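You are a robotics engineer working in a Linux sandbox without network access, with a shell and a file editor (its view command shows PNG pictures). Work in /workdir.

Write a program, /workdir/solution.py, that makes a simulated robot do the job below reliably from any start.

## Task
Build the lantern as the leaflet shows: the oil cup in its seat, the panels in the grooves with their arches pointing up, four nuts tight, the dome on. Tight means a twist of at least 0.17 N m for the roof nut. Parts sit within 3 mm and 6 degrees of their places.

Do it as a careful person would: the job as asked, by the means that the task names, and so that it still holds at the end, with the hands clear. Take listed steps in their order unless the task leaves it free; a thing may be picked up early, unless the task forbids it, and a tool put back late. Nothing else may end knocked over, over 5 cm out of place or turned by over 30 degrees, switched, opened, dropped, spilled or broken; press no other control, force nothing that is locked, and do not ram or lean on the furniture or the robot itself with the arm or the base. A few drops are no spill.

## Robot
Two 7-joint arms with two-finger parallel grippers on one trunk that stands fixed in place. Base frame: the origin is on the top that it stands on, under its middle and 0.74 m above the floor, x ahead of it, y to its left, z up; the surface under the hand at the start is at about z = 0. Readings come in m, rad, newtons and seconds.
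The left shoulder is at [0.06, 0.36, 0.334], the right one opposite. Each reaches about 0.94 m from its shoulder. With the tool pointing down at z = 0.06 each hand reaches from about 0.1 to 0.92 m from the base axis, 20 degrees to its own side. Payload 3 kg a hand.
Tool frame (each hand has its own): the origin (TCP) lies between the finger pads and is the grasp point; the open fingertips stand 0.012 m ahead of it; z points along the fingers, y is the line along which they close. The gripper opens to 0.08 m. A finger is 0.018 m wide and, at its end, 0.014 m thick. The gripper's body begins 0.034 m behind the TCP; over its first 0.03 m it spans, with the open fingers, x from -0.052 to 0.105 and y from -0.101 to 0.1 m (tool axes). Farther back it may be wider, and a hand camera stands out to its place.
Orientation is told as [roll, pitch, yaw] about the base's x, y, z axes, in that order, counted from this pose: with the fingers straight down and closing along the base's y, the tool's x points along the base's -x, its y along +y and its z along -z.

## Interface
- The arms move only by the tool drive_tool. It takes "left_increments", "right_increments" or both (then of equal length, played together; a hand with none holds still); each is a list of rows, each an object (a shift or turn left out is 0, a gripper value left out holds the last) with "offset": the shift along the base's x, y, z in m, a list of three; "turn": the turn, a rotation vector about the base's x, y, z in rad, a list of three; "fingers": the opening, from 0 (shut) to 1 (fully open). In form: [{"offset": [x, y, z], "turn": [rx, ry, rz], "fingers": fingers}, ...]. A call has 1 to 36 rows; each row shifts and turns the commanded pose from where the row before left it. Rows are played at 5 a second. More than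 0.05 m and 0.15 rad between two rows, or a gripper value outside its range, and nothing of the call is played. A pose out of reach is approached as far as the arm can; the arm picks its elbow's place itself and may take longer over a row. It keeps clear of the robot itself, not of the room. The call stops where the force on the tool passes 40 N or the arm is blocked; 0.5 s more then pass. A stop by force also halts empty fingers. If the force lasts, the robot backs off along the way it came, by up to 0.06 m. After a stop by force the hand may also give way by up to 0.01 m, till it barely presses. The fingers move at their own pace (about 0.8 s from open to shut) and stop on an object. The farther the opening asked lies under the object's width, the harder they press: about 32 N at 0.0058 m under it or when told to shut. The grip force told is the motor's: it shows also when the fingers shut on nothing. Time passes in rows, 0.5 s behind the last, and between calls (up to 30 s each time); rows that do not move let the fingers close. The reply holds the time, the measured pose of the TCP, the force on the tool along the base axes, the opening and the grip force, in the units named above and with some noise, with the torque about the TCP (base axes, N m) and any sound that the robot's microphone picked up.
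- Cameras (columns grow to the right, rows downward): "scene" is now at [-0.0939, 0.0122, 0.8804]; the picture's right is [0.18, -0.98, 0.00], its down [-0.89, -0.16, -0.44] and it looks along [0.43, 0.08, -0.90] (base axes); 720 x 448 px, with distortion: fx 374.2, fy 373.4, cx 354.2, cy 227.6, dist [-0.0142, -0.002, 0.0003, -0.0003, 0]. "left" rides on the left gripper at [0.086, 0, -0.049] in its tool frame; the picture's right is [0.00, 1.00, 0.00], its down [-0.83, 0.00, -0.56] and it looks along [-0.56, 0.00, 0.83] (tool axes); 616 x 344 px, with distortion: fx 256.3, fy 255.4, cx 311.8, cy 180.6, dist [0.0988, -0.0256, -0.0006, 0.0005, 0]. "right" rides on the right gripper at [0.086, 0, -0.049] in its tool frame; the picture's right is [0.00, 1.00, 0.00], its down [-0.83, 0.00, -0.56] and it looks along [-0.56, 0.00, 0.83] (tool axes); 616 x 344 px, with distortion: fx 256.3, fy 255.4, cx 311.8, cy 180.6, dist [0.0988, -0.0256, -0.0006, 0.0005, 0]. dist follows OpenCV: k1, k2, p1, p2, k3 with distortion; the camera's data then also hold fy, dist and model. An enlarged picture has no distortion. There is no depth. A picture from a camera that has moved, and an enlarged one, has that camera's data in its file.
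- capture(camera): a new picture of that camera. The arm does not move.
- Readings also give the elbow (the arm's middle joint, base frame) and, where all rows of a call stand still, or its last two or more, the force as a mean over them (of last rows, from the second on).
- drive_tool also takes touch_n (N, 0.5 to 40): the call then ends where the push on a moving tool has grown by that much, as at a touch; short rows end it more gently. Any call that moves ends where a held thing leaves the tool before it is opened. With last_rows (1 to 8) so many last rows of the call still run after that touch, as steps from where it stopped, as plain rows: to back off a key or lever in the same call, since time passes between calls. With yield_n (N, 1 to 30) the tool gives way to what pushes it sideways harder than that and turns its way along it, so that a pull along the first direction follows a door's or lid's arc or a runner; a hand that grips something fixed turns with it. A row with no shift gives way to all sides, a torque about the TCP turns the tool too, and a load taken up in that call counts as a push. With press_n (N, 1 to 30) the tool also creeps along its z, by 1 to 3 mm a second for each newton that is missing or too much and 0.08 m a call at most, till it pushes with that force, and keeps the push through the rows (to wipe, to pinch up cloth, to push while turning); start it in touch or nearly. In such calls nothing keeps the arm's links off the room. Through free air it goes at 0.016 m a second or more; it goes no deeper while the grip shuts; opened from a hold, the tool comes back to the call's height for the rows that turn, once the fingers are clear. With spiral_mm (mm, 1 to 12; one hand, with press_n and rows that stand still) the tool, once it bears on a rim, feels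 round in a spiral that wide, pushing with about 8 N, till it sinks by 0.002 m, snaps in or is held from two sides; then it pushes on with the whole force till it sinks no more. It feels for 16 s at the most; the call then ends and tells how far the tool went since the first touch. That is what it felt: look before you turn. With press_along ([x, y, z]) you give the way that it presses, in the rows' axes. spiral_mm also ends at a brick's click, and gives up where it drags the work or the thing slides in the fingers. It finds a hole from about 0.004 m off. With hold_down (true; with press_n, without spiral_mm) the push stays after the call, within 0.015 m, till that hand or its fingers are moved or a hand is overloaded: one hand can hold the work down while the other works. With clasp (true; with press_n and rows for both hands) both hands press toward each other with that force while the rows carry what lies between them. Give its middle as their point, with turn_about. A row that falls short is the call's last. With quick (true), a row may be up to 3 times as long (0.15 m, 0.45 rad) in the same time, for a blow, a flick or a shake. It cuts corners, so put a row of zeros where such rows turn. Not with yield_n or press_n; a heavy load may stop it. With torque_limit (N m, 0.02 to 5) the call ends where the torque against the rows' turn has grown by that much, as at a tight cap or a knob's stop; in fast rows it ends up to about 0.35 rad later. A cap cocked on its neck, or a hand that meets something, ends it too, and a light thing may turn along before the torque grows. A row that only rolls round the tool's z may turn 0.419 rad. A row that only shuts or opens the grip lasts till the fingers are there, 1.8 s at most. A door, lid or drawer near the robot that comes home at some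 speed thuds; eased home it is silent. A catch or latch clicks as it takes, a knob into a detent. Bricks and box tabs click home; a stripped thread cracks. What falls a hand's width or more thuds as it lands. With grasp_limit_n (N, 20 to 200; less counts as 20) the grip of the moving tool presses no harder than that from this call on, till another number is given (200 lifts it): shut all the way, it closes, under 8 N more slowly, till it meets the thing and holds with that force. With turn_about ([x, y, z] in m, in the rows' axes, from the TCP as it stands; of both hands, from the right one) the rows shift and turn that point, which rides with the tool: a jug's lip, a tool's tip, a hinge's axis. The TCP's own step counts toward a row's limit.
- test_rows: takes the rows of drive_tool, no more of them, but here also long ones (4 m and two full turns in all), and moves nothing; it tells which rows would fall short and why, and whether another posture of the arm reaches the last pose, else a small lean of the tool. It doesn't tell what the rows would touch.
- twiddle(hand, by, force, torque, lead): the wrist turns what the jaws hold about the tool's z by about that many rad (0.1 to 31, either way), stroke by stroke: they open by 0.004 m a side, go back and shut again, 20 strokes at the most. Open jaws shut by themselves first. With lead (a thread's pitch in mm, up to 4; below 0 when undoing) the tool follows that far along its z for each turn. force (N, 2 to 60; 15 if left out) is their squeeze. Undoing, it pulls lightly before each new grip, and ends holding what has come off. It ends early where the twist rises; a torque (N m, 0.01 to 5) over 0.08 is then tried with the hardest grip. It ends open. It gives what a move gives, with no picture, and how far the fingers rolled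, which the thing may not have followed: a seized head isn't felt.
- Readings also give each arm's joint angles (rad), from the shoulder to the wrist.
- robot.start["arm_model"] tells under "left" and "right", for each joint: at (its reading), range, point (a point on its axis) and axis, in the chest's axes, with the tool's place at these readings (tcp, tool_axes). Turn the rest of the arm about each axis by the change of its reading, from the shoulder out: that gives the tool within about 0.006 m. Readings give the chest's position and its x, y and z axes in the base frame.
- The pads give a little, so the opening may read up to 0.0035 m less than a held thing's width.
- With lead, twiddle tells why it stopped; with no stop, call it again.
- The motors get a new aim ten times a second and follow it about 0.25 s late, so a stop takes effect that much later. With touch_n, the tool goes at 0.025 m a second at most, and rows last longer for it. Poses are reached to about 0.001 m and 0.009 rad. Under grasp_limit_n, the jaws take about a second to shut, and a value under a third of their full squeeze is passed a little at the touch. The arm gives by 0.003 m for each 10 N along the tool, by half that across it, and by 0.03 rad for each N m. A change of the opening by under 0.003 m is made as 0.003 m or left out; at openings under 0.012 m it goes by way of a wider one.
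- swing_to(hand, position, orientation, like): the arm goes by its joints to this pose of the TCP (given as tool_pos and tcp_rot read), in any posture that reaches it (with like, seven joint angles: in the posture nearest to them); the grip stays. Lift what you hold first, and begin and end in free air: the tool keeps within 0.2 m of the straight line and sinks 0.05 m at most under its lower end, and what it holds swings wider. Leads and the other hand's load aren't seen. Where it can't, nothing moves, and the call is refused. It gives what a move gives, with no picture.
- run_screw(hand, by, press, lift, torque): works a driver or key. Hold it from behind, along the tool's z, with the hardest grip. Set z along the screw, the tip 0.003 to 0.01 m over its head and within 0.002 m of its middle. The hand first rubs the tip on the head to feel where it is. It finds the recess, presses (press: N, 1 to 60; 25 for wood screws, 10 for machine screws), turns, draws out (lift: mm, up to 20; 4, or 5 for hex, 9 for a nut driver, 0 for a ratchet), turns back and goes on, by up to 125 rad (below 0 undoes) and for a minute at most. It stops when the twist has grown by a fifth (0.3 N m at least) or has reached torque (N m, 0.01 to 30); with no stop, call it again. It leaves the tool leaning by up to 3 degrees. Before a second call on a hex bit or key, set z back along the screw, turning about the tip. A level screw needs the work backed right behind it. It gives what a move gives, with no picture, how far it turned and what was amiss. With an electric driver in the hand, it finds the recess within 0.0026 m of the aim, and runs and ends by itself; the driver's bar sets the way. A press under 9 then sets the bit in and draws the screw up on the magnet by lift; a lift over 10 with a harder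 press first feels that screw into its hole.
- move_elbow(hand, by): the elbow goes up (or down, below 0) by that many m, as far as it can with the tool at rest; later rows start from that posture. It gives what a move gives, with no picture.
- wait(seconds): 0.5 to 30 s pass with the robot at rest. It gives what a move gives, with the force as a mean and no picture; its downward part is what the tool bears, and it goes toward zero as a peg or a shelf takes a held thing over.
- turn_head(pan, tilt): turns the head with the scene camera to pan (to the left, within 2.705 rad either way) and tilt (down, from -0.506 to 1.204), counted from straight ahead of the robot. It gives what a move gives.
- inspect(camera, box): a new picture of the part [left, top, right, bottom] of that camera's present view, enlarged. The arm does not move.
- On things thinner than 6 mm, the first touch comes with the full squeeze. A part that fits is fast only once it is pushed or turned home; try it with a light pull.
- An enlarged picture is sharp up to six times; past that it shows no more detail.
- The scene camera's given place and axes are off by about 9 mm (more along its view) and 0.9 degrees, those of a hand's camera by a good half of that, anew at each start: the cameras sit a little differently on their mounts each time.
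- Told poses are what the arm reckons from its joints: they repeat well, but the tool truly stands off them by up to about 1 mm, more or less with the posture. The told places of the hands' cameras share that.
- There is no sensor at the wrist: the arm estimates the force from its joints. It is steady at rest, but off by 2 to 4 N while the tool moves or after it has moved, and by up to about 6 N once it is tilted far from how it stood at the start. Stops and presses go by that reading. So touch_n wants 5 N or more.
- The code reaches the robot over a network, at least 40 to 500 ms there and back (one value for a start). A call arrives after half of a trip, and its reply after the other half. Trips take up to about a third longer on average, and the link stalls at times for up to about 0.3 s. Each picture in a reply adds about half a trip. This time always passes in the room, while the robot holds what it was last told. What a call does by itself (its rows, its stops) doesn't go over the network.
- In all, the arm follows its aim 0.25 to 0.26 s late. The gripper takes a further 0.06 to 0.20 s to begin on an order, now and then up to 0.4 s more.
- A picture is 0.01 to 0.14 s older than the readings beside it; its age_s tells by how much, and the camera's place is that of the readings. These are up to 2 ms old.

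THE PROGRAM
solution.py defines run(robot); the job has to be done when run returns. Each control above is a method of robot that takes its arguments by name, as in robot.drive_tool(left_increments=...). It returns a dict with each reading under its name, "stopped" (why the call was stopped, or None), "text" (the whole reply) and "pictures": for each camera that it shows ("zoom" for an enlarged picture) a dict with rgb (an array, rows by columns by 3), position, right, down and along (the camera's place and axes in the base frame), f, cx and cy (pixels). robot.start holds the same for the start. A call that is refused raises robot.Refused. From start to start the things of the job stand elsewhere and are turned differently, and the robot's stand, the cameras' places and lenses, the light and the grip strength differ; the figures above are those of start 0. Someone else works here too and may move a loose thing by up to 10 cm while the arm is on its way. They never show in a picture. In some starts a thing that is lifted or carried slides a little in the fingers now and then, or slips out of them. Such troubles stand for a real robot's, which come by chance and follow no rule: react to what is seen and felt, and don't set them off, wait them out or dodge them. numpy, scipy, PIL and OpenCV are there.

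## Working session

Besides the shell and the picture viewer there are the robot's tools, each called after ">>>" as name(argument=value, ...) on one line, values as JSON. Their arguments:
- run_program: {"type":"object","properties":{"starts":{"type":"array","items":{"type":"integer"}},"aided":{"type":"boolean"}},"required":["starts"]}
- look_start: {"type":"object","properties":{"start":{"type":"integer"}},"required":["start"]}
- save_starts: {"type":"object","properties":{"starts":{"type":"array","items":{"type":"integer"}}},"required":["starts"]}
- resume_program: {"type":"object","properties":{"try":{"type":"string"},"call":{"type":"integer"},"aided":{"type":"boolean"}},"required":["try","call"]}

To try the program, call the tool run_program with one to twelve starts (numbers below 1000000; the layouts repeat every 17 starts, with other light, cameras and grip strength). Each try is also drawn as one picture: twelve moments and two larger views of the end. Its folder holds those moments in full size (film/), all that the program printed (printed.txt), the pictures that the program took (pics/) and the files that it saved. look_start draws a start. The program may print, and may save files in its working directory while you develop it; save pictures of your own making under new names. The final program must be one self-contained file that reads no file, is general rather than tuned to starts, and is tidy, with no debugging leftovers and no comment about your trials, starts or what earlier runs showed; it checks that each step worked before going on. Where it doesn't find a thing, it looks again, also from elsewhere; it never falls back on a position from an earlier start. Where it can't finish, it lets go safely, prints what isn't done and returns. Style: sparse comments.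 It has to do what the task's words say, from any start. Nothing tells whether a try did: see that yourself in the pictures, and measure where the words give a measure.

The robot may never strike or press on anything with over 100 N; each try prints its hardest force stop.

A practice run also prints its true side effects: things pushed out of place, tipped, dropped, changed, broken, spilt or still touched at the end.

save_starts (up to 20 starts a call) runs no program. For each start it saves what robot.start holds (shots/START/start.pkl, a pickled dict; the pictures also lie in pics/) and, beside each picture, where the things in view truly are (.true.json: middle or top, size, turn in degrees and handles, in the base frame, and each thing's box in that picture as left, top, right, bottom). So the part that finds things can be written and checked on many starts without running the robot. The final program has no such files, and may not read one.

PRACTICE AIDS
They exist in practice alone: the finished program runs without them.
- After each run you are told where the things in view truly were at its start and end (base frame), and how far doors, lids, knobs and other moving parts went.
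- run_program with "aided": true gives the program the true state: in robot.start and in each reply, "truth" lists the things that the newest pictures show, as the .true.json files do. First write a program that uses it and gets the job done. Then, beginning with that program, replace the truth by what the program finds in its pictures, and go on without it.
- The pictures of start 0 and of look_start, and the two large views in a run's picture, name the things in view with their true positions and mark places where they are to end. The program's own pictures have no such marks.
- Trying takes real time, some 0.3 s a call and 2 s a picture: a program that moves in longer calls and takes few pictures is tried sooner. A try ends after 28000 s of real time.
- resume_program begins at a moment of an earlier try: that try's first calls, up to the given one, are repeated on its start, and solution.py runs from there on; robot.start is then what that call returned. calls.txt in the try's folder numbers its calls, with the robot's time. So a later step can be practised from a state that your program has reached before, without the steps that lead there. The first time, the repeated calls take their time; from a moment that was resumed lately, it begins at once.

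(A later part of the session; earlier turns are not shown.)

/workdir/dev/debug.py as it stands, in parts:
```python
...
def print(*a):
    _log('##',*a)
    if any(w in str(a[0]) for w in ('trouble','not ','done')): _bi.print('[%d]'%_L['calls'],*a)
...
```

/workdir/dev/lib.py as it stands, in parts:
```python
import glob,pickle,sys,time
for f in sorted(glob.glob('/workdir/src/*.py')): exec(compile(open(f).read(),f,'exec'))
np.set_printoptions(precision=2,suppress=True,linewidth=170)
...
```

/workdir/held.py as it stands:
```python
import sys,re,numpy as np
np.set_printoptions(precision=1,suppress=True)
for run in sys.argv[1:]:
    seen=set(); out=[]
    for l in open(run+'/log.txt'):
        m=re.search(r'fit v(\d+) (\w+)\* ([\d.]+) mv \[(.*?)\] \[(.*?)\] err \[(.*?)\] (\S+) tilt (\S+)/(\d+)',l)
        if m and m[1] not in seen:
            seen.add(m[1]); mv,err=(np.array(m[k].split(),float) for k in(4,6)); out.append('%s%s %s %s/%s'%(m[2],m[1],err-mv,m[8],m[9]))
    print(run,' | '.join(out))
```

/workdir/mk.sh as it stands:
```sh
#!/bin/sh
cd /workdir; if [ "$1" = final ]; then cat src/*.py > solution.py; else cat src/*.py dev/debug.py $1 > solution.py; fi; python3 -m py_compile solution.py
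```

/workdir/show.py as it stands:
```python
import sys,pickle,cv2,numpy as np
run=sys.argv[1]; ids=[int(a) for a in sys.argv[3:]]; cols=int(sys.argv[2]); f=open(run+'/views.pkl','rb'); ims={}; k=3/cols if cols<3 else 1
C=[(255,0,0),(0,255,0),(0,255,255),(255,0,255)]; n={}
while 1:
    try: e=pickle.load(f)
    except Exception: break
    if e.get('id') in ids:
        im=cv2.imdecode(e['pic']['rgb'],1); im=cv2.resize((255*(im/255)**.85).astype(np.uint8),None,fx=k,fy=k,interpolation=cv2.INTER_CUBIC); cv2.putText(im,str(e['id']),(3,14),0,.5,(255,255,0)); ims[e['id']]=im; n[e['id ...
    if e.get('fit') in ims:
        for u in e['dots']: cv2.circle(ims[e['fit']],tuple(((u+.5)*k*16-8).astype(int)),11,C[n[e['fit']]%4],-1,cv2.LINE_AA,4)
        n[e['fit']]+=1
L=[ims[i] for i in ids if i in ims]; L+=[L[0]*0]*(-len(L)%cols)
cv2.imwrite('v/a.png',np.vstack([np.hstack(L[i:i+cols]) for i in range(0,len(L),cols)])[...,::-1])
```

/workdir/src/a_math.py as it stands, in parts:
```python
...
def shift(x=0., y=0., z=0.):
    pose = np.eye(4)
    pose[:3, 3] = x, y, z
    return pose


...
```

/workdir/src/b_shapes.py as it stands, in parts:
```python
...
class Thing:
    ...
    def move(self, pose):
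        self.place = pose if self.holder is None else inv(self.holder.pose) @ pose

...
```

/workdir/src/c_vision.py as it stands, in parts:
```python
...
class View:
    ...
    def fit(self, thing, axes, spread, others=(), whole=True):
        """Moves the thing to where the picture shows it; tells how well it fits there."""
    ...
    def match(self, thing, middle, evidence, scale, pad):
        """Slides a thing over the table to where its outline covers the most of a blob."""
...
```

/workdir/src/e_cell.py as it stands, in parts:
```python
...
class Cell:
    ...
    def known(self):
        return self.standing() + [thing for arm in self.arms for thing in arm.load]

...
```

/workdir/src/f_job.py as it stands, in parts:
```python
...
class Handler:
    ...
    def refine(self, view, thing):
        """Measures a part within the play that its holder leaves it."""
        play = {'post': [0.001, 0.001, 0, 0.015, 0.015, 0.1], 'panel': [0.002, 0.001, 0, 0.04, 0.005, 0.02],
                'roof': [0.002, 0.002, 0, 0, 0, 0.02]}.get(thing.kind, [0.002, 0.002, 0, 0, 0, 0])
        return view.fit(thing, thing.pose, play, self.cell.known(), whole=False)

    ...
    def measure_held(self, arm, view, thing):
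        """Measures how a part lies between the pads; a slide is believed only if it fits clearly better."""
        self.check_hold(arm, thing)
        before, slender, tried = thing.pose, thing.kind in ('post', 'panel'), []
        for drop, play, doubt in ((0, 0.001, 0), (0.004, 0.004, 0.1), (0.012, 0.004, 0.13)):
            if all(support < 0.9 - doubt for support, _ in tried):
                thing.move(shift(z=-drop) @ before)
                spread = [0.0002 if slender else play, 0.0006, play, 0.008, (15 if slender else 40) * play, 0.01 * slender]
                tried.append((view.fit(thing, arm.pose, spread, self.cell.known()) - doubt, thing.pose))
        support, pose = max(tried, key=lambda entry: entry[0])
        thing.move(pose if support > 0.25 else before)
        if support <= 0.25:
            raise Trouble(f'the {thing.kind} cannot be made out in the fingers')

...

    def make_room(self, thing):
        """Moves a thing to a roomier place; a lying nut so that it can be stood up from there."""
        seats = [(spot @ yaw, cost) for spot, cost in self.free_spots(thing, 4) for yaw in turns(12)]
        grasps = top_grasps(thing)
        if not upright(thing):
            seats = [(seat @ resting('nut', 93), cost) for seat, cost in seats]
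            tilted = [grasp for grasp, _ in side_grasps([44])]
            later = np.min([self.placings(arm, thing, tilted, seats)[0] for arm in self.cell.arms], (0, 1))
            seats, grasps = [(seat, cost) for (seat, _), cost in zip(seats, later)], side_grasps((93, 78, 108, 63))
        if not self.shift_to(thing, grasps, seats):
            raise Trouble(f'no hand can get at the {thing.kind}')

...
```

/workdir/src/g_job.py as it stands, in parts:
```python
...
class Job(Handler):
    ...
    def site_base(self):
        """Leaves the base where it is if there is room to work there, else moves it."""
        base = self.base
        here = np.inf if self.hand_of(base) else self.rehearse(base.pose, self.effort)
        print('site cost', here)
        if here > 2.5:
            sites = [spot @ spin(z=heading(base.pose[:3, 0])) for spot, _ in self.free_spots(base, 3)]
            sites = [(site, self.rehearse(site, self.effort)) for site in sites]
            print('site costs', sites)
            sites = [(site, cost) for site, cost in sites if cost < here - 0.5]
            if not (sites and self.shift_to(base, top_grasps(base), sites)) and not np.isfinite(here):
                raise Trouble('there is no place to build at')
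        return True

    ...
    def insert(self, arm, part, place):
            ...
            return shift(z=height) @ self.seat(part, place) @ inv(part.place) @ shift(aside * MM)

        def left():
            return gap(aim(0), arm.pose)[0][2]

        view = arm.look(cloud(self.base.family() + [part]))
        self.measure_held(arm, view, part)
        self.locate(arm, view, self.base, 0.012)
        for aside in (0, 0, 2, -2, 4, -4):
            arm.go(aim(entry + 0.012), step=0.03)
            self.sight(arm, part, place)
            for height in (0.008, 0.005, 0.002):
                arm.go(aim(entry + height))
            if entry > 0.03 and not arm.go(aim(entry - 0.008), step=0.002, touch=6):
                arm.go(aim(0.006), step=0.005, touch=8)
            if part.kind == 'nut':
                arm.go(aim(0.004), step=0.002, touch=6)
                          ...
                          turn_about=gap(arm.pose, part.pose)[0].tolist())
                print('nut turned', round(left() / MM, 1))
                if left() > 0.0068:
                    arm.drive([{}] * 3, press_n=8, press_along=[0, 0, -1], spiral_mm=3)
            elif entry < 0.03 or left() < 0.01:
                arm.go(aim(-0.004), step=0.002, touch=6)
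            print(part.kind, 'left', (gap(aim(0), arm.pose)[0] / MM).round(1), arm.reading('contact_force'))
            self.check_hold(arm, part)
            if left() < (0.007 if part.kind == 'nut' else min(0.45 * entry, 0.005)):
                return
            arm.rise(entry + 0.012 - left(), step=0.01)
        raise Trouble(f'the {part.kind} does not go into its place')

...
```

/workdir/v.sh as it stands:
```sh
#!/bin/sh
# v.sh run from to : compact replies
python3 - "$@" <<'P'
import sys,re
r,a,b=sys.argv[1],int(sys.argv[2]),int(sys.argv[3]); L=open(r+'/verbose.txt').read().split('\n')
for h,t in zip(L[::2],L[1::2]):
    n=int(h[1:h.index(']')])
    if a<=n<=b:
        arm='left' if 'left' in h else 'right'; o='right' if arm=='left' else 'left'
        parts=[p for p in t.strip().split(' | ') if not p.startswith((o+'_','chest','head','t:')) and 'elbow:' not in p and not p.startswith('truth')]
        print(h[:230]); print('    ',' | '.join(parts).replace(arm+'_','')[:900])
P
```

```bash
cd /workdir; awk -F'[][ ]' '$2>=335 && $2<=341 || $2>=575' runs/024_start5/log.txt | cut -c1-150; echo; awk -F'[][ ]' '$2>=163 && $2<=208' runs/024_start9/log.txt | cut -c1-150;  ./v.sh runs/024_start5 571 574 | cut -c1-700 | tail -2;  ./v.sh runs/024_start5 527 527 | cut -c1-900
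```

```text
[336 466s]   fit v336 base 0.67 mv [0.3 0.4 0. ] [0. 0. 0.] err [-1.1  0.6  0. ] 0.0 tilt 0.0/0
[336 466s]   fit v336 panel 0.89 mv [ 0.4 -0.  -0. ] [ 0.   0.2 -0.5] err [-1.5 -0.  -0.5] -0.4 tilt 0.2/0
[336 466s] choose ('panel', 0.22, 'left', array([ 0.41, -0.06,  0.11,  2.45,  0.01,  0.75, -0.77]), 'tilt 0') cpu 0.5
[336 466s] fetch panel left  
[338 469s]   fit v338 panel rack 0.74 mv [-0.4  0.   0. ] [0.  0.  0.2] 
[340 470s]   fit v340 panel 0.33 mv [ 0.9  0.8 -0. ] [-0.7  2.2  0.7] err [-2.9 -0.1  0.5] 0.5 tilt 2.3/6
[340 470s] ## trouble: the panel is not in its place in the panel rack
[340 470s] recover
[341 472s] choose ('panel', 0.22, 'left', array([ 0.4 , -0.04,  0.11,  2.42,  0.05,  0.79, -0.79]), 'tilt 2') cpu 0.9
[341 472s] fetch panel left  
[578 1168s]   fit v578 base 0.57 mv [-0.3  0.4  0. ] [ 0.   0.  -0.3] err [-2.2  1.5  0. ] -0.0 tilt 0.0/0
[578 1168s]   fit v578 nut 0.64 mv [ 0.8 -0.4  0. ] [0. 0. 0.] err [-1.9  0.6 -1.3] 0.0 tilt 0.0/0
[578 1168s] choose ('dome', 0.05, 'left', array([ 0.96,  0.79,  0.35,  1.45, -0.3 ,  0.95, -0.71]), 'tilt 0') cpu 1.8
[578 1168s] fetch dome left  
[580 1173s]   fit v580 dome 0.69 mv [-5.2 -2.4  0. ] [0. 0. 0.] err [-1.9  0.6  0. ] 0.0 tilt 0.0/0
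[582 1174s]   fit v582 dome 0.64 mv [ 0.3 -0.1  0. ] [0. 0. 0.] err [-1.6  0.5  0. ] 0.0 tilt 0.0/0
[589 1185s] insert left dome 
[590 1185s]   fit v590 dome* 0.62 mv [-1.2  0.5  0.1] [ 0.4  0.  -0. ] err [-1.2  0.2  0.1] 0.0 tilt 0.4/0
[590 1185s]   fit v590 dome* 0.65 mv [-1.1  1.3  3.9] [ 2.7 -0.  -0. ] err [-1.2 -0.6 -0.2] 0.0 tilt 2.7/0
[590 1185s]   fit v590 dome* 0.41 mv [  0.8 -11.1   4.5] [-6.9 -0.1  0. ] err [ 0.8 -6.5 -7.8] 0.0 tilt 6.9/0
[590 1185s]   fit v590 base 0.70 mv [-0.1 -1.3 -0. ] [ 0.   0.  -0.1] err [-2.3  0.2  0. ] -0.1 tilt 0.0/0
[592 1186s]   fit v592 dome* 0.64 mv [ 0.2  1.  -0.2] [ 1.6 -0.2 -0. ] err [-1.4  0.3 -0.2] 0.0 tilt 1.7/0
[592 1186s]   fit v592 dome* 0.65 mv [0.2 1.1 3.5] [ 2.1 -0.2 -0. ] err [-1.4  0.1 -0.5] 0.0 tilt 2.2/0
[592 1186s]   fit v592 dome* 0.38 mv [-0.  -4.1  5. ] [-3.3  0.3  0. ] err [-1.3 -1.4 -7. ] 0.0 tilt 3.2/0
[592 1186s]   fit v592 roof 0.65 mv [-0.3  0.7  0. ] [0. 0. 0.] err [-1.5  0.1  0. ] 0.5 tilt 0.0/0
[596 1191s] ## dome left [ 0.3 -0.1  3.7] [ 1.4 -0.1 -1. ]
[599 1193s]   fit v599 dome* 0.65 mv [ 0.3  0.2 -0.4] [ 0.4  0.1 -0. ] err [-1.1 -0.3 -0.6] 0.0 tilt 0.3/2
[599 1193s]   fit v599 dome* 0.65 mv [0.3 0.2 3.5] [ 0.6  0.1 -0. ] err [-1.1 -0.5 -0.7] 0.0 tilt 0.4/2
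[599 1193s]   fit v599 dome* 0.34 mv [-0.  -5.3  4.5] [-4.5  0.1  0. ] err [-1.4 -2.5 -7.8] 0.0 tilt 4.8/2
[599 1193s]   fit v599 roof 0.69 mv [ 0.3 -0.2 -0. ] [ 0.  0. -0.] err [-1.2 -0.2 -0. ] 0.5 tilt 0.0/0
[603 1198s] ## dome left [0.2 0.3 2.9] [ 1.7  0.  -0.8]
[603 1198s] release left dome base 
[607 1201s]   fit v607 base 0.54 mv [-0.1 -0.2  0. ] [0. 0. 0.] err [-2.4 -0.1  0. ] -0.1 tilt 0.0/0
[607 1201s]   fit v607 dome 0.64 mv [1.  0.8 0. ] [ 0.  0. -0.] err [-1.4 -0.2  0. ] 0.0 tilt 0.0/0
[608 1204s] END cpu 89.219646892

[163 275s]   fit v163 base 0.67 mv [-0.2  0.6  0. ] [ 0.   0.  -0.3] err [-1.7  0.4  0. ] -0.0 tilt 0.0/0
[163 275s]   fit v163 cup 0.71 mv [-0.3 -1.   0. ] [ 0.  0. -0.] err [-1.  -0.6  0. ] 0.0 tilt 0.0/0
[163 275s] choose ('post', 0.93, 'right', array([ 0.69,  0.78,  0.79,  1.4 , -0.57,  1.19, -2.89]), 'tilt 0') cpu 1.4
[163 275s] fetch post right  
[168 288s]   fit v168 post rack 0.82 mv [1.8 2.4 0. ] [ 0.   0.  -0.1] 
[170 290s]   fit v170 post 0.78 mv [ 0.  -0.2  0. ] [-0.2  0.1 -0.1] err [ 0.2  0.1 -0.5] 0.0 tilt 0.2/0
[176 303s] insert right post 
[177 303s]   fit v177 post* 0.80 mv [ 0.5 -0.4 -0.5] [ 0.3 -0.  -0.1] err [ 1.  -0.2  0.1] -0.1 tilt 0.3/0
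[177 303s]   fit v177 post* 0.80 mv [ 0.5 -0.4  3.5] [ 0.2 -0.1 -0.1] err [ 1.  -0.2  0.1] -0.1 tilt 0.3/0
[177 303s]   fit v177 base 0.79 mv [ 2.3 -0.1  0. ] [ 0.  0. -0.] err [0.7 0.3 0. ] -0.0 tilt 0.0/0
[179 306s]   fit v179 post* 0.82 mv [-0.9 -1.1 -1.5] [-0.3  0.7 -0. ] err [-0.1 -0.9 -1.9] -0.0 tilt 0.5/0
[179 306s]   fit v179 base 0.52 mv [ 0.4 -0.1  0. ] [0. 0. 0.] err [1.  0.2 0. ] -0.0 tilt 0.0/0
[183 312s] ## post left [0.3 0.4 9.1] [-0.3  1.6  0.5]
[186 314s]   fit v186 post* 0.82 mv [-0.9  0.7 -0.4] [-0.3  0.2  0.1] err [ 0.3 -1.  -2.6] -0.0 tilt 0.1/1
[186 314s]   fit v186 base 0.51 mv [-0.1  0.2  0. ] [ 0.  0. -0.] err [0.9 0.4 0. ] -0.0 tilt 0.0/0
[190 319s] ## post left [0.6 0.2 8.6] [-1.   1.2  1.2]
[193 322s]   fit v193 post* 0.87 mv [-0.  -0.4 -0.5] [-0.   0.1  0. ] err [-0.4 -0.4 -2.7] 0.1 tilt 0.3/1
[193 322s]   fit v193 base 0.53 mv [ 0.2 -0.2  0. ] [0. 0. 0.] err [1.2 0.2 0. ] -0.0 tilt 0.0/0
[197 327s] ## post left [0.5 0.4 8.2] [0.8 0.9 1.8]
[200 330s]   fit v200 post* 0.88 mv [-0.1  0.3 -0. ] [ 0. -0.  0.] err [-0.3 -0.2 -2.9] 0.0 tilt 0.2/1
[200 330s]   fit v200 base 0.56 mv [-0.2  0.4  0. ] [ 0.   0.  -0.1] err [1.  0.6 0. ] -0.1 tilt 0.0/0
[204 336s] ## post left [-0.3  0.2 -2.6] [0.3 1.1 1.2]
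[204 336s] release right post base 
[208 340s]   fit v208 base 0.70 mv [-0.   0.1  0. ] [ 0.   0.  -0.1] err [0.9 0.7 0. ] -0.2 tilt 0.0/0
[208 340s]   fit v208 post 0.69 mv [-0.6 -0.2  0. ] [-0.1  0.4 -0. ] err [ 0.8 -0.4 -0.5] -0.2 tilt 0.4/0
[208 340s] choose ('post', 0.64, 'right', array([ 0.79,  0.53,  0.55,  1.68, -0.31,  1.02, -3.  ]), 'tilt 0') cpu 1.3
[208 340s] fetch post right  
[574] twiddle {'hand': 'left', 'by': 1.67, 'lead': 1, 'torque': 0.26, 'force': 40} 
     tool_pos: [0.3344, -0.1465, 0.1271] | tcp_rot: [-0.002, 0.007, -3.112] | contact_force: [1.5, 0.8, 2.1] | mean force: [1.55, 0.77, 2.01] | wrist_torque: [-0.02, 0.24, 0.04] | opening: 0.038 | grasp_force: 0.0 | joint angles: [0.407, 0.492, 0.674, 2.107, -0.487, 0.695, -1.707] | fingers rolled: 1.1 | strokes: 3 | stopped: the twist at the wrist rose to the torque asked for
[527] twiddle {'hand': 'left', 'by': 1.67, 'lead': 1, 'torque': 0.26, 'force': 40} 
     tool_pos: [0.3364, -0.0644, 0.1285] | tcp_rot: [-0.004, 0.004, -0.325] | contact_force: [-0.1, 1.3, -0.5] | mean force: [-0.15, 1.29, -0.54] | wrist_torque: [-0.26, 0.06, 0.12] | opening: 0.038 | grasp_force: 0.0 | joint angles: [0.719, 0.236, 0.264, 2.377, -0.108, 0.539, 0.744] | fingers rolled: 0.192 | strokes: 2 | stopped: the twist at the wrist rose to the torque asked for
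```

```bash
cd /workdir; python3 show.py runs/024_start9 2 179 200; grep "nut\*" runs/024_start9/log.txt | awk -F'[][ ]' '$2>=400' | cut -c1-120 | awk '!s[$4]++'; python3 held.py runs/024_start9 runs/024_start5
```

```text
[408 647s]   fit v408 nut* 0.53 mv [-0.3  0.3 -0.2] [-0.1  0.1  0. ] err [-0.7  0.2 -0.3] 0.0 tilt 0.3/0
[410 650s]   fit v410 nut* 0.59 mv [-0.5  0.4 -0.1] [0.2 0.2 0. ] err [-0.9  0.5 -0.3] 0.0 tilt 0.3/0
[455 813s]   fit v455 nut* 0.50 mv [ 0.2 -0.8 -0.3] [-0.2 -0.6 -0. ] err [-0.4 -1.1  0.3] 0.0 tilt 0.6/0
[457 816s]   fit v457 nut* 0.53 mv [-0.5  0.4 -0.4] [-0.3  0.7 -0. ] err [-0.3 -0.1  0.1] 0.0 tilt 0.5/0
[500 968s]   fit v500 nut* 0.60 mv [-0.1 -0.6 -0. ] [-0.8  0.3  0. ] err [-0.9 -1.2 -0. ] 0.0 tilt 0.7/0
[502 971s]   fit v502 nut* 0.51 mv [-0.2 -0.4 -0. ] [ 0.5  0.3 -0. ] err [ 0.9 -2.3 -0.3] 0.0 tilt 0.5/1
[550 1137s]   fit v550 nut* 0.57 mv [-1.1  0.3 -1.2] [ 0.   0.3 -0. ] err [-1.   0.4 -0.3] 0.0 tilt 0.2/0
[552 1140s]   fit v552 nut* 0.58 mv [-1.   0.4  0.2] [ 0.1 -0.3  0. ] err [-1.8 -0.4 -0.3] 0.0 tilt 0.3/1
runs/024_start9 nut37 [ 0.2  0.  -0.3] 15.9/16 | nut61 [-1.1  0.  -0.1] 94.1/92 | nut85 [0.4 0.  1.4] 16.0/16 | nut111 [0.2 0.7 1.5] 13.5/16 | nut132 [-0.1 -0.7  1.4] 16.0/16 | cup153 [-0.4  0.1  0.6] 0.2/0 | cup155 [-1.2 -1.  -1. ] 0.6/1 | post177 [0.5 0.2 0.6] 0.3/0 | post179 [ 0.8  0.2 -0.4] 0.5/0 | post186 [ 1.2 -1.7 -2.2] 0.1/1 | post193 [-0.4  0.  -2.2] 0.3/1 | post200 [-0.2 -0.5 -2.9] 0.2/1 | post221 [-1.   0.8  0.6] 0.7/0 | post223 [ 0.8  0.2 -0.6] 0.3/1 | post244 [ 0.6  0.1 -0.2] 0.5/1 | post246 [-0.8  0.  -0.9] 0.4/0 | post266 [ 0.1  0.2 -0.6] 0.2/0 | post268 [ 0.5  0.5 -0.8] 0.2/0 | panel288 [ 0.6 -1.4 -0.3] 0.1/0 | panel290 [ 0.3 -1.1  0.2] 0.3/0 | panel312 [1.2 0.3 0.2] 0.2/0 | panel314 [ 1.   0.5 -0.4] 0.2/0 | panel336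 [-1.1 -1.2 -0.4] 0.3/0 | panel338 [-1.4 -0.3  0.2] 0.2/0 | panel361 [ 0.2 -1.9 -0.6] 0.4/0 | panel363 [ 1.1 -1.9 -0.3] 0.3/0 | roof385 [-0.2  0.2 -0.1] 0.6/1 | roof387 [-0.8 -1.1  0.5] 0.2/0 | nut408 [-0.4 -0.1 -0.1] 0.3/0 | nut410 [-0.4  0.1 -0.2] 0.3/0 | nut455 [-0.6 -0.3  0.6] 0.6/0 | nut457 [ 0.2 -0.5  0.5] 0.5/0 | nut500 [-0.8 -0.6  0. ] 0.7/0 | nut502 [ 1.1 -1.9 -0.3] 0.5/1 | nut550 [0.1 0.1 0.9] 0.2/0 | nut552 [-0.8 -0.8 -0.5] 0.3/1 | dome596 [ 1.7 -0.8 -0.5] 1.7/1 | dome598 [ 0.1 -0.6 -0.7] 0.9/2
runs/024_start5 nut39 [-0.9  0.8  0.5] 15.6/16 | nut61 [-0.7  0.3 -0.2] 93.5/93 | nut81 [ 0.  -0.3  1.6] 15.2/15 | nut105 [-0.5 -0.1  1. ] 16.4/16 | nut125 [ 0.5  0.2 -0.2] 92.6/92 | nut146 [ 0.1 -0.5 -0.7] 15.6/16 | cup166 [-0.2  2.   0.1] 0.2/0 | cup168 [-1.6  0.3 -1.1] 0.3/0 | post190 [-1.4  1.  -0.2] 0.6/1 | post192 [-0.9 -1.4 -2.2] 0.9/0 | post211 [-1.2 -0.3 -0.2] 0.2/0 | post213 [ 1.  -0.3 -1.1] 0.3/0 | post235 [-0.3  0.7 -0.2] 0.4/0 | post237 [-1.2 -0.5 -0.7] 0.6/0 | post256 [-0.2 -1.5  0.3] 0.3/1 | post258 [-1.  -2.2  0.6] 0.7/1 | panel278 [-1.5 -0.4 -0.4] 0.1/0 | panel280 [-1.5 -0.6 -0.4] 0.2/0 | panel301 [-0.3  1.3  0.1] 0.1/0 | panel303 [-1.4  0.4  0.2] 0.2/0 | panel324 [-0.2 -0.9  0. ] 0.2/0 | panel326 [-1.9 -1.3 -0.2] 0.3/0 | panel352 [-0.6 -0.3 -0.1] 0.1/0 | panel354 [-0.1  0.  -0.5] 0.1/0 | roof377 [-0.3 -0.7 -0.6] 0.4/0 | roof379 [-0.3  0.  -0.5] 0.2/0 | nut401 [ 0.  -0.5  0.2] 0.3/0 | nut403 [ 1.1 -0.3 -0.8] 0.2/0 | nut450 [-0.7 -0.5  0.4] 0.4/0 | nut452 [-1.6 -0.1 -0.4] 0.5/0 | nut497 [ 0.3 -0.9  0.3] 0.7/0 | nut499 [-1.2 -1.  -0.5] 0.4/0 | nut547 [0.3 0.3 0.5] 0.9/0 | nut549 [-1.6 -0.1 -0.3] 0.7/0 | dome590 [ 0.  -0.3  0. ] 0.4/0 | dome592 [-1.6 -0.7  0. ] 1.7/0 | dome599 [-1.4 -0.5 -0.2] 0.3/2
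```

View /workdir/v/a.png

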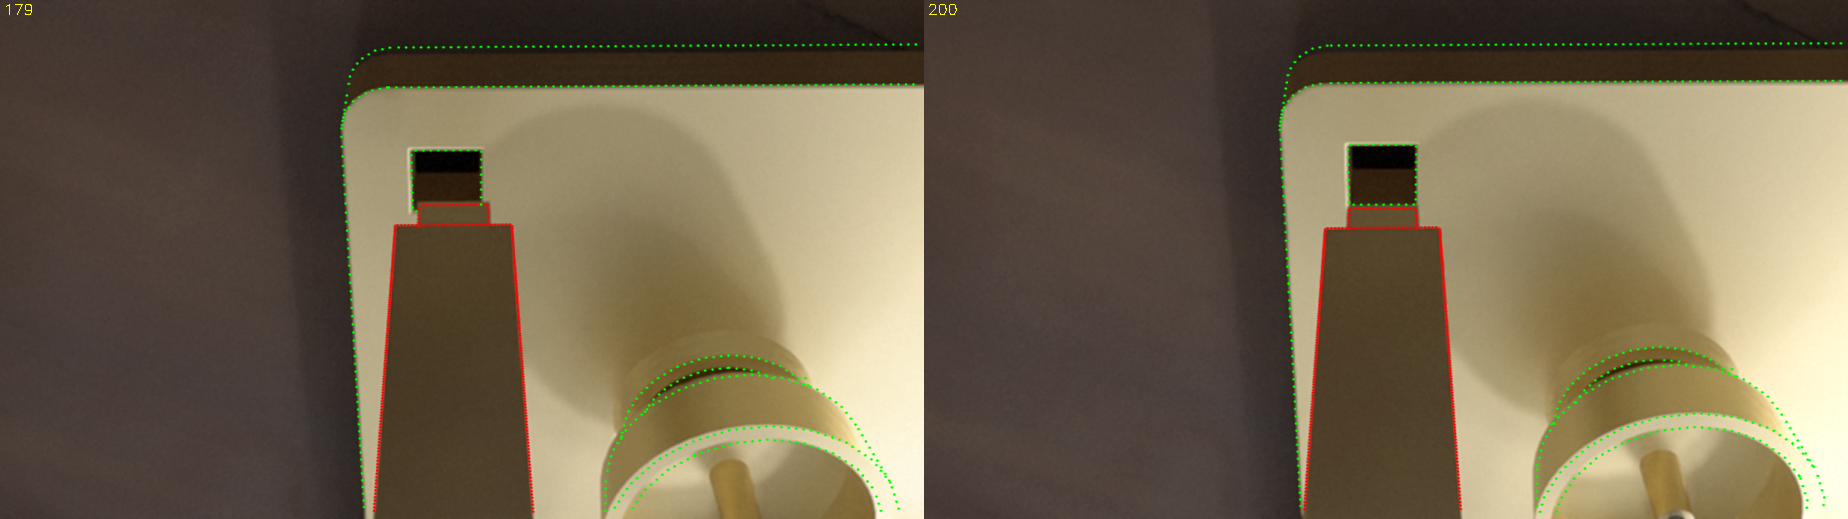

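```bash
cd /workdir; cat > dev/ed.py <<'P'
def sub(f,a,b,n=1):
    s=open(f).read(); assert a in s,(f,a); open(f,'w').write(s.replace(a,b) if n==0 else s.replace(a,b,n))
def between(f,a,b,new):
    s=open(f).read(); i=s.index(a); j=s.index(b,i) if b else len(s); open(f,'w').write(s[:i]+new+s[j:])
A,B,C,D,E,F,G=['/workdir/src/'+n+'.py' for n in 'a_math b_shapes c_vision d_arm e_cell f_job g_job'.split()]
P
python3 - <<'P'
exec(open('dev/ed.py').read())
between(F,"        for drop, play, doubt in","        support, pose = max(tried",'''        for drop, play, doubt in ((0, 0, 0), (0.004, 0.004, 0.1), (0.012, 0.004, 0.13)):
            if all(support < 0.9 - doubt for support, _ in tried):
                thing.move(shift(z=-drop) @ before)
                spread = ([0.0002, 0.0006, play, 0.008, 0.015 + 10 * play, 0.01] if slender else
                          [0.001 + play, 0.0006, play, 0.003, 0.003 + 40 * play, 0])
                tried.append((view.fit(thing, arm.pose, spread, self.cell.known()) - doubt, thing.pose))
''')
sub(F,"[0.002, 0.001, 0, 0.04, 0.005, 0.02]","[0.002, 0.001, 0, 0.1, 0.005, 0.02]")
sub(G,"(0, 0, 2, -2, 4, -4)","(0, 0, -1.4, 1.4, -2.8, 2.8)")
sub(G,"0.007 if part.kind == 'nut' else min(0.45 * entry, 0.005)","0.007 if part.kind == 'nut' else min(0.6 * entry, 0.005)")
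P
cat > sum.sh <<'P'
#!/bin/sh
# sum.sh runs... : what was unusual
for r in "$@"; do echo "== $r"; python3 - $r <<'Q'
import sys,re
out=[];tw=0;last=None
for l in open(sys.argv[1]+'/log.txt'):
    m=re.match(r'\[(\d+) \d+s\] (.*)',l)
    if not m: continue
    n,t=m[1],m[2].replace('## ','')
    if t.startswith('twiddle'):
        tw+=1
        if 'None' not in t: out.append('T%d'%tw+('' if 'twist' in t else t)); tw=0
    elif ' left [' in t:
        k=t.split()[0]; z=float(t.split('[')[1].split(']')[0].split()[2])
        if (k=='nut' and not 5<z<7) or (k!='nut' and abs(z)>1.5): out.append('%s:%s %.1f'%(n,k,z))
    elif t.startswith('site cost '): out.append(t[:14])
    elif t.startswith(('make_room','trouble','HEARD','REFUSED','END')) or (t.startswith('STOP') and 'twist' not in t and 'left the tool' not in t) or ('##' in l and 'not ' in t):
        t=t.replace('; the commanded pose is now the measured one','').replace('trouble: ','!')[:(16 if t.startswith('REF') else 90)]
        if t!=last: out.append(n+':'+t.strip())
        last=t
    elif t.startswith('fetch'): last=None
print(' | '.join(out))
Q
done
P
chmod +x sum.sh; ./mk.sh
```

```text
(no output)
```

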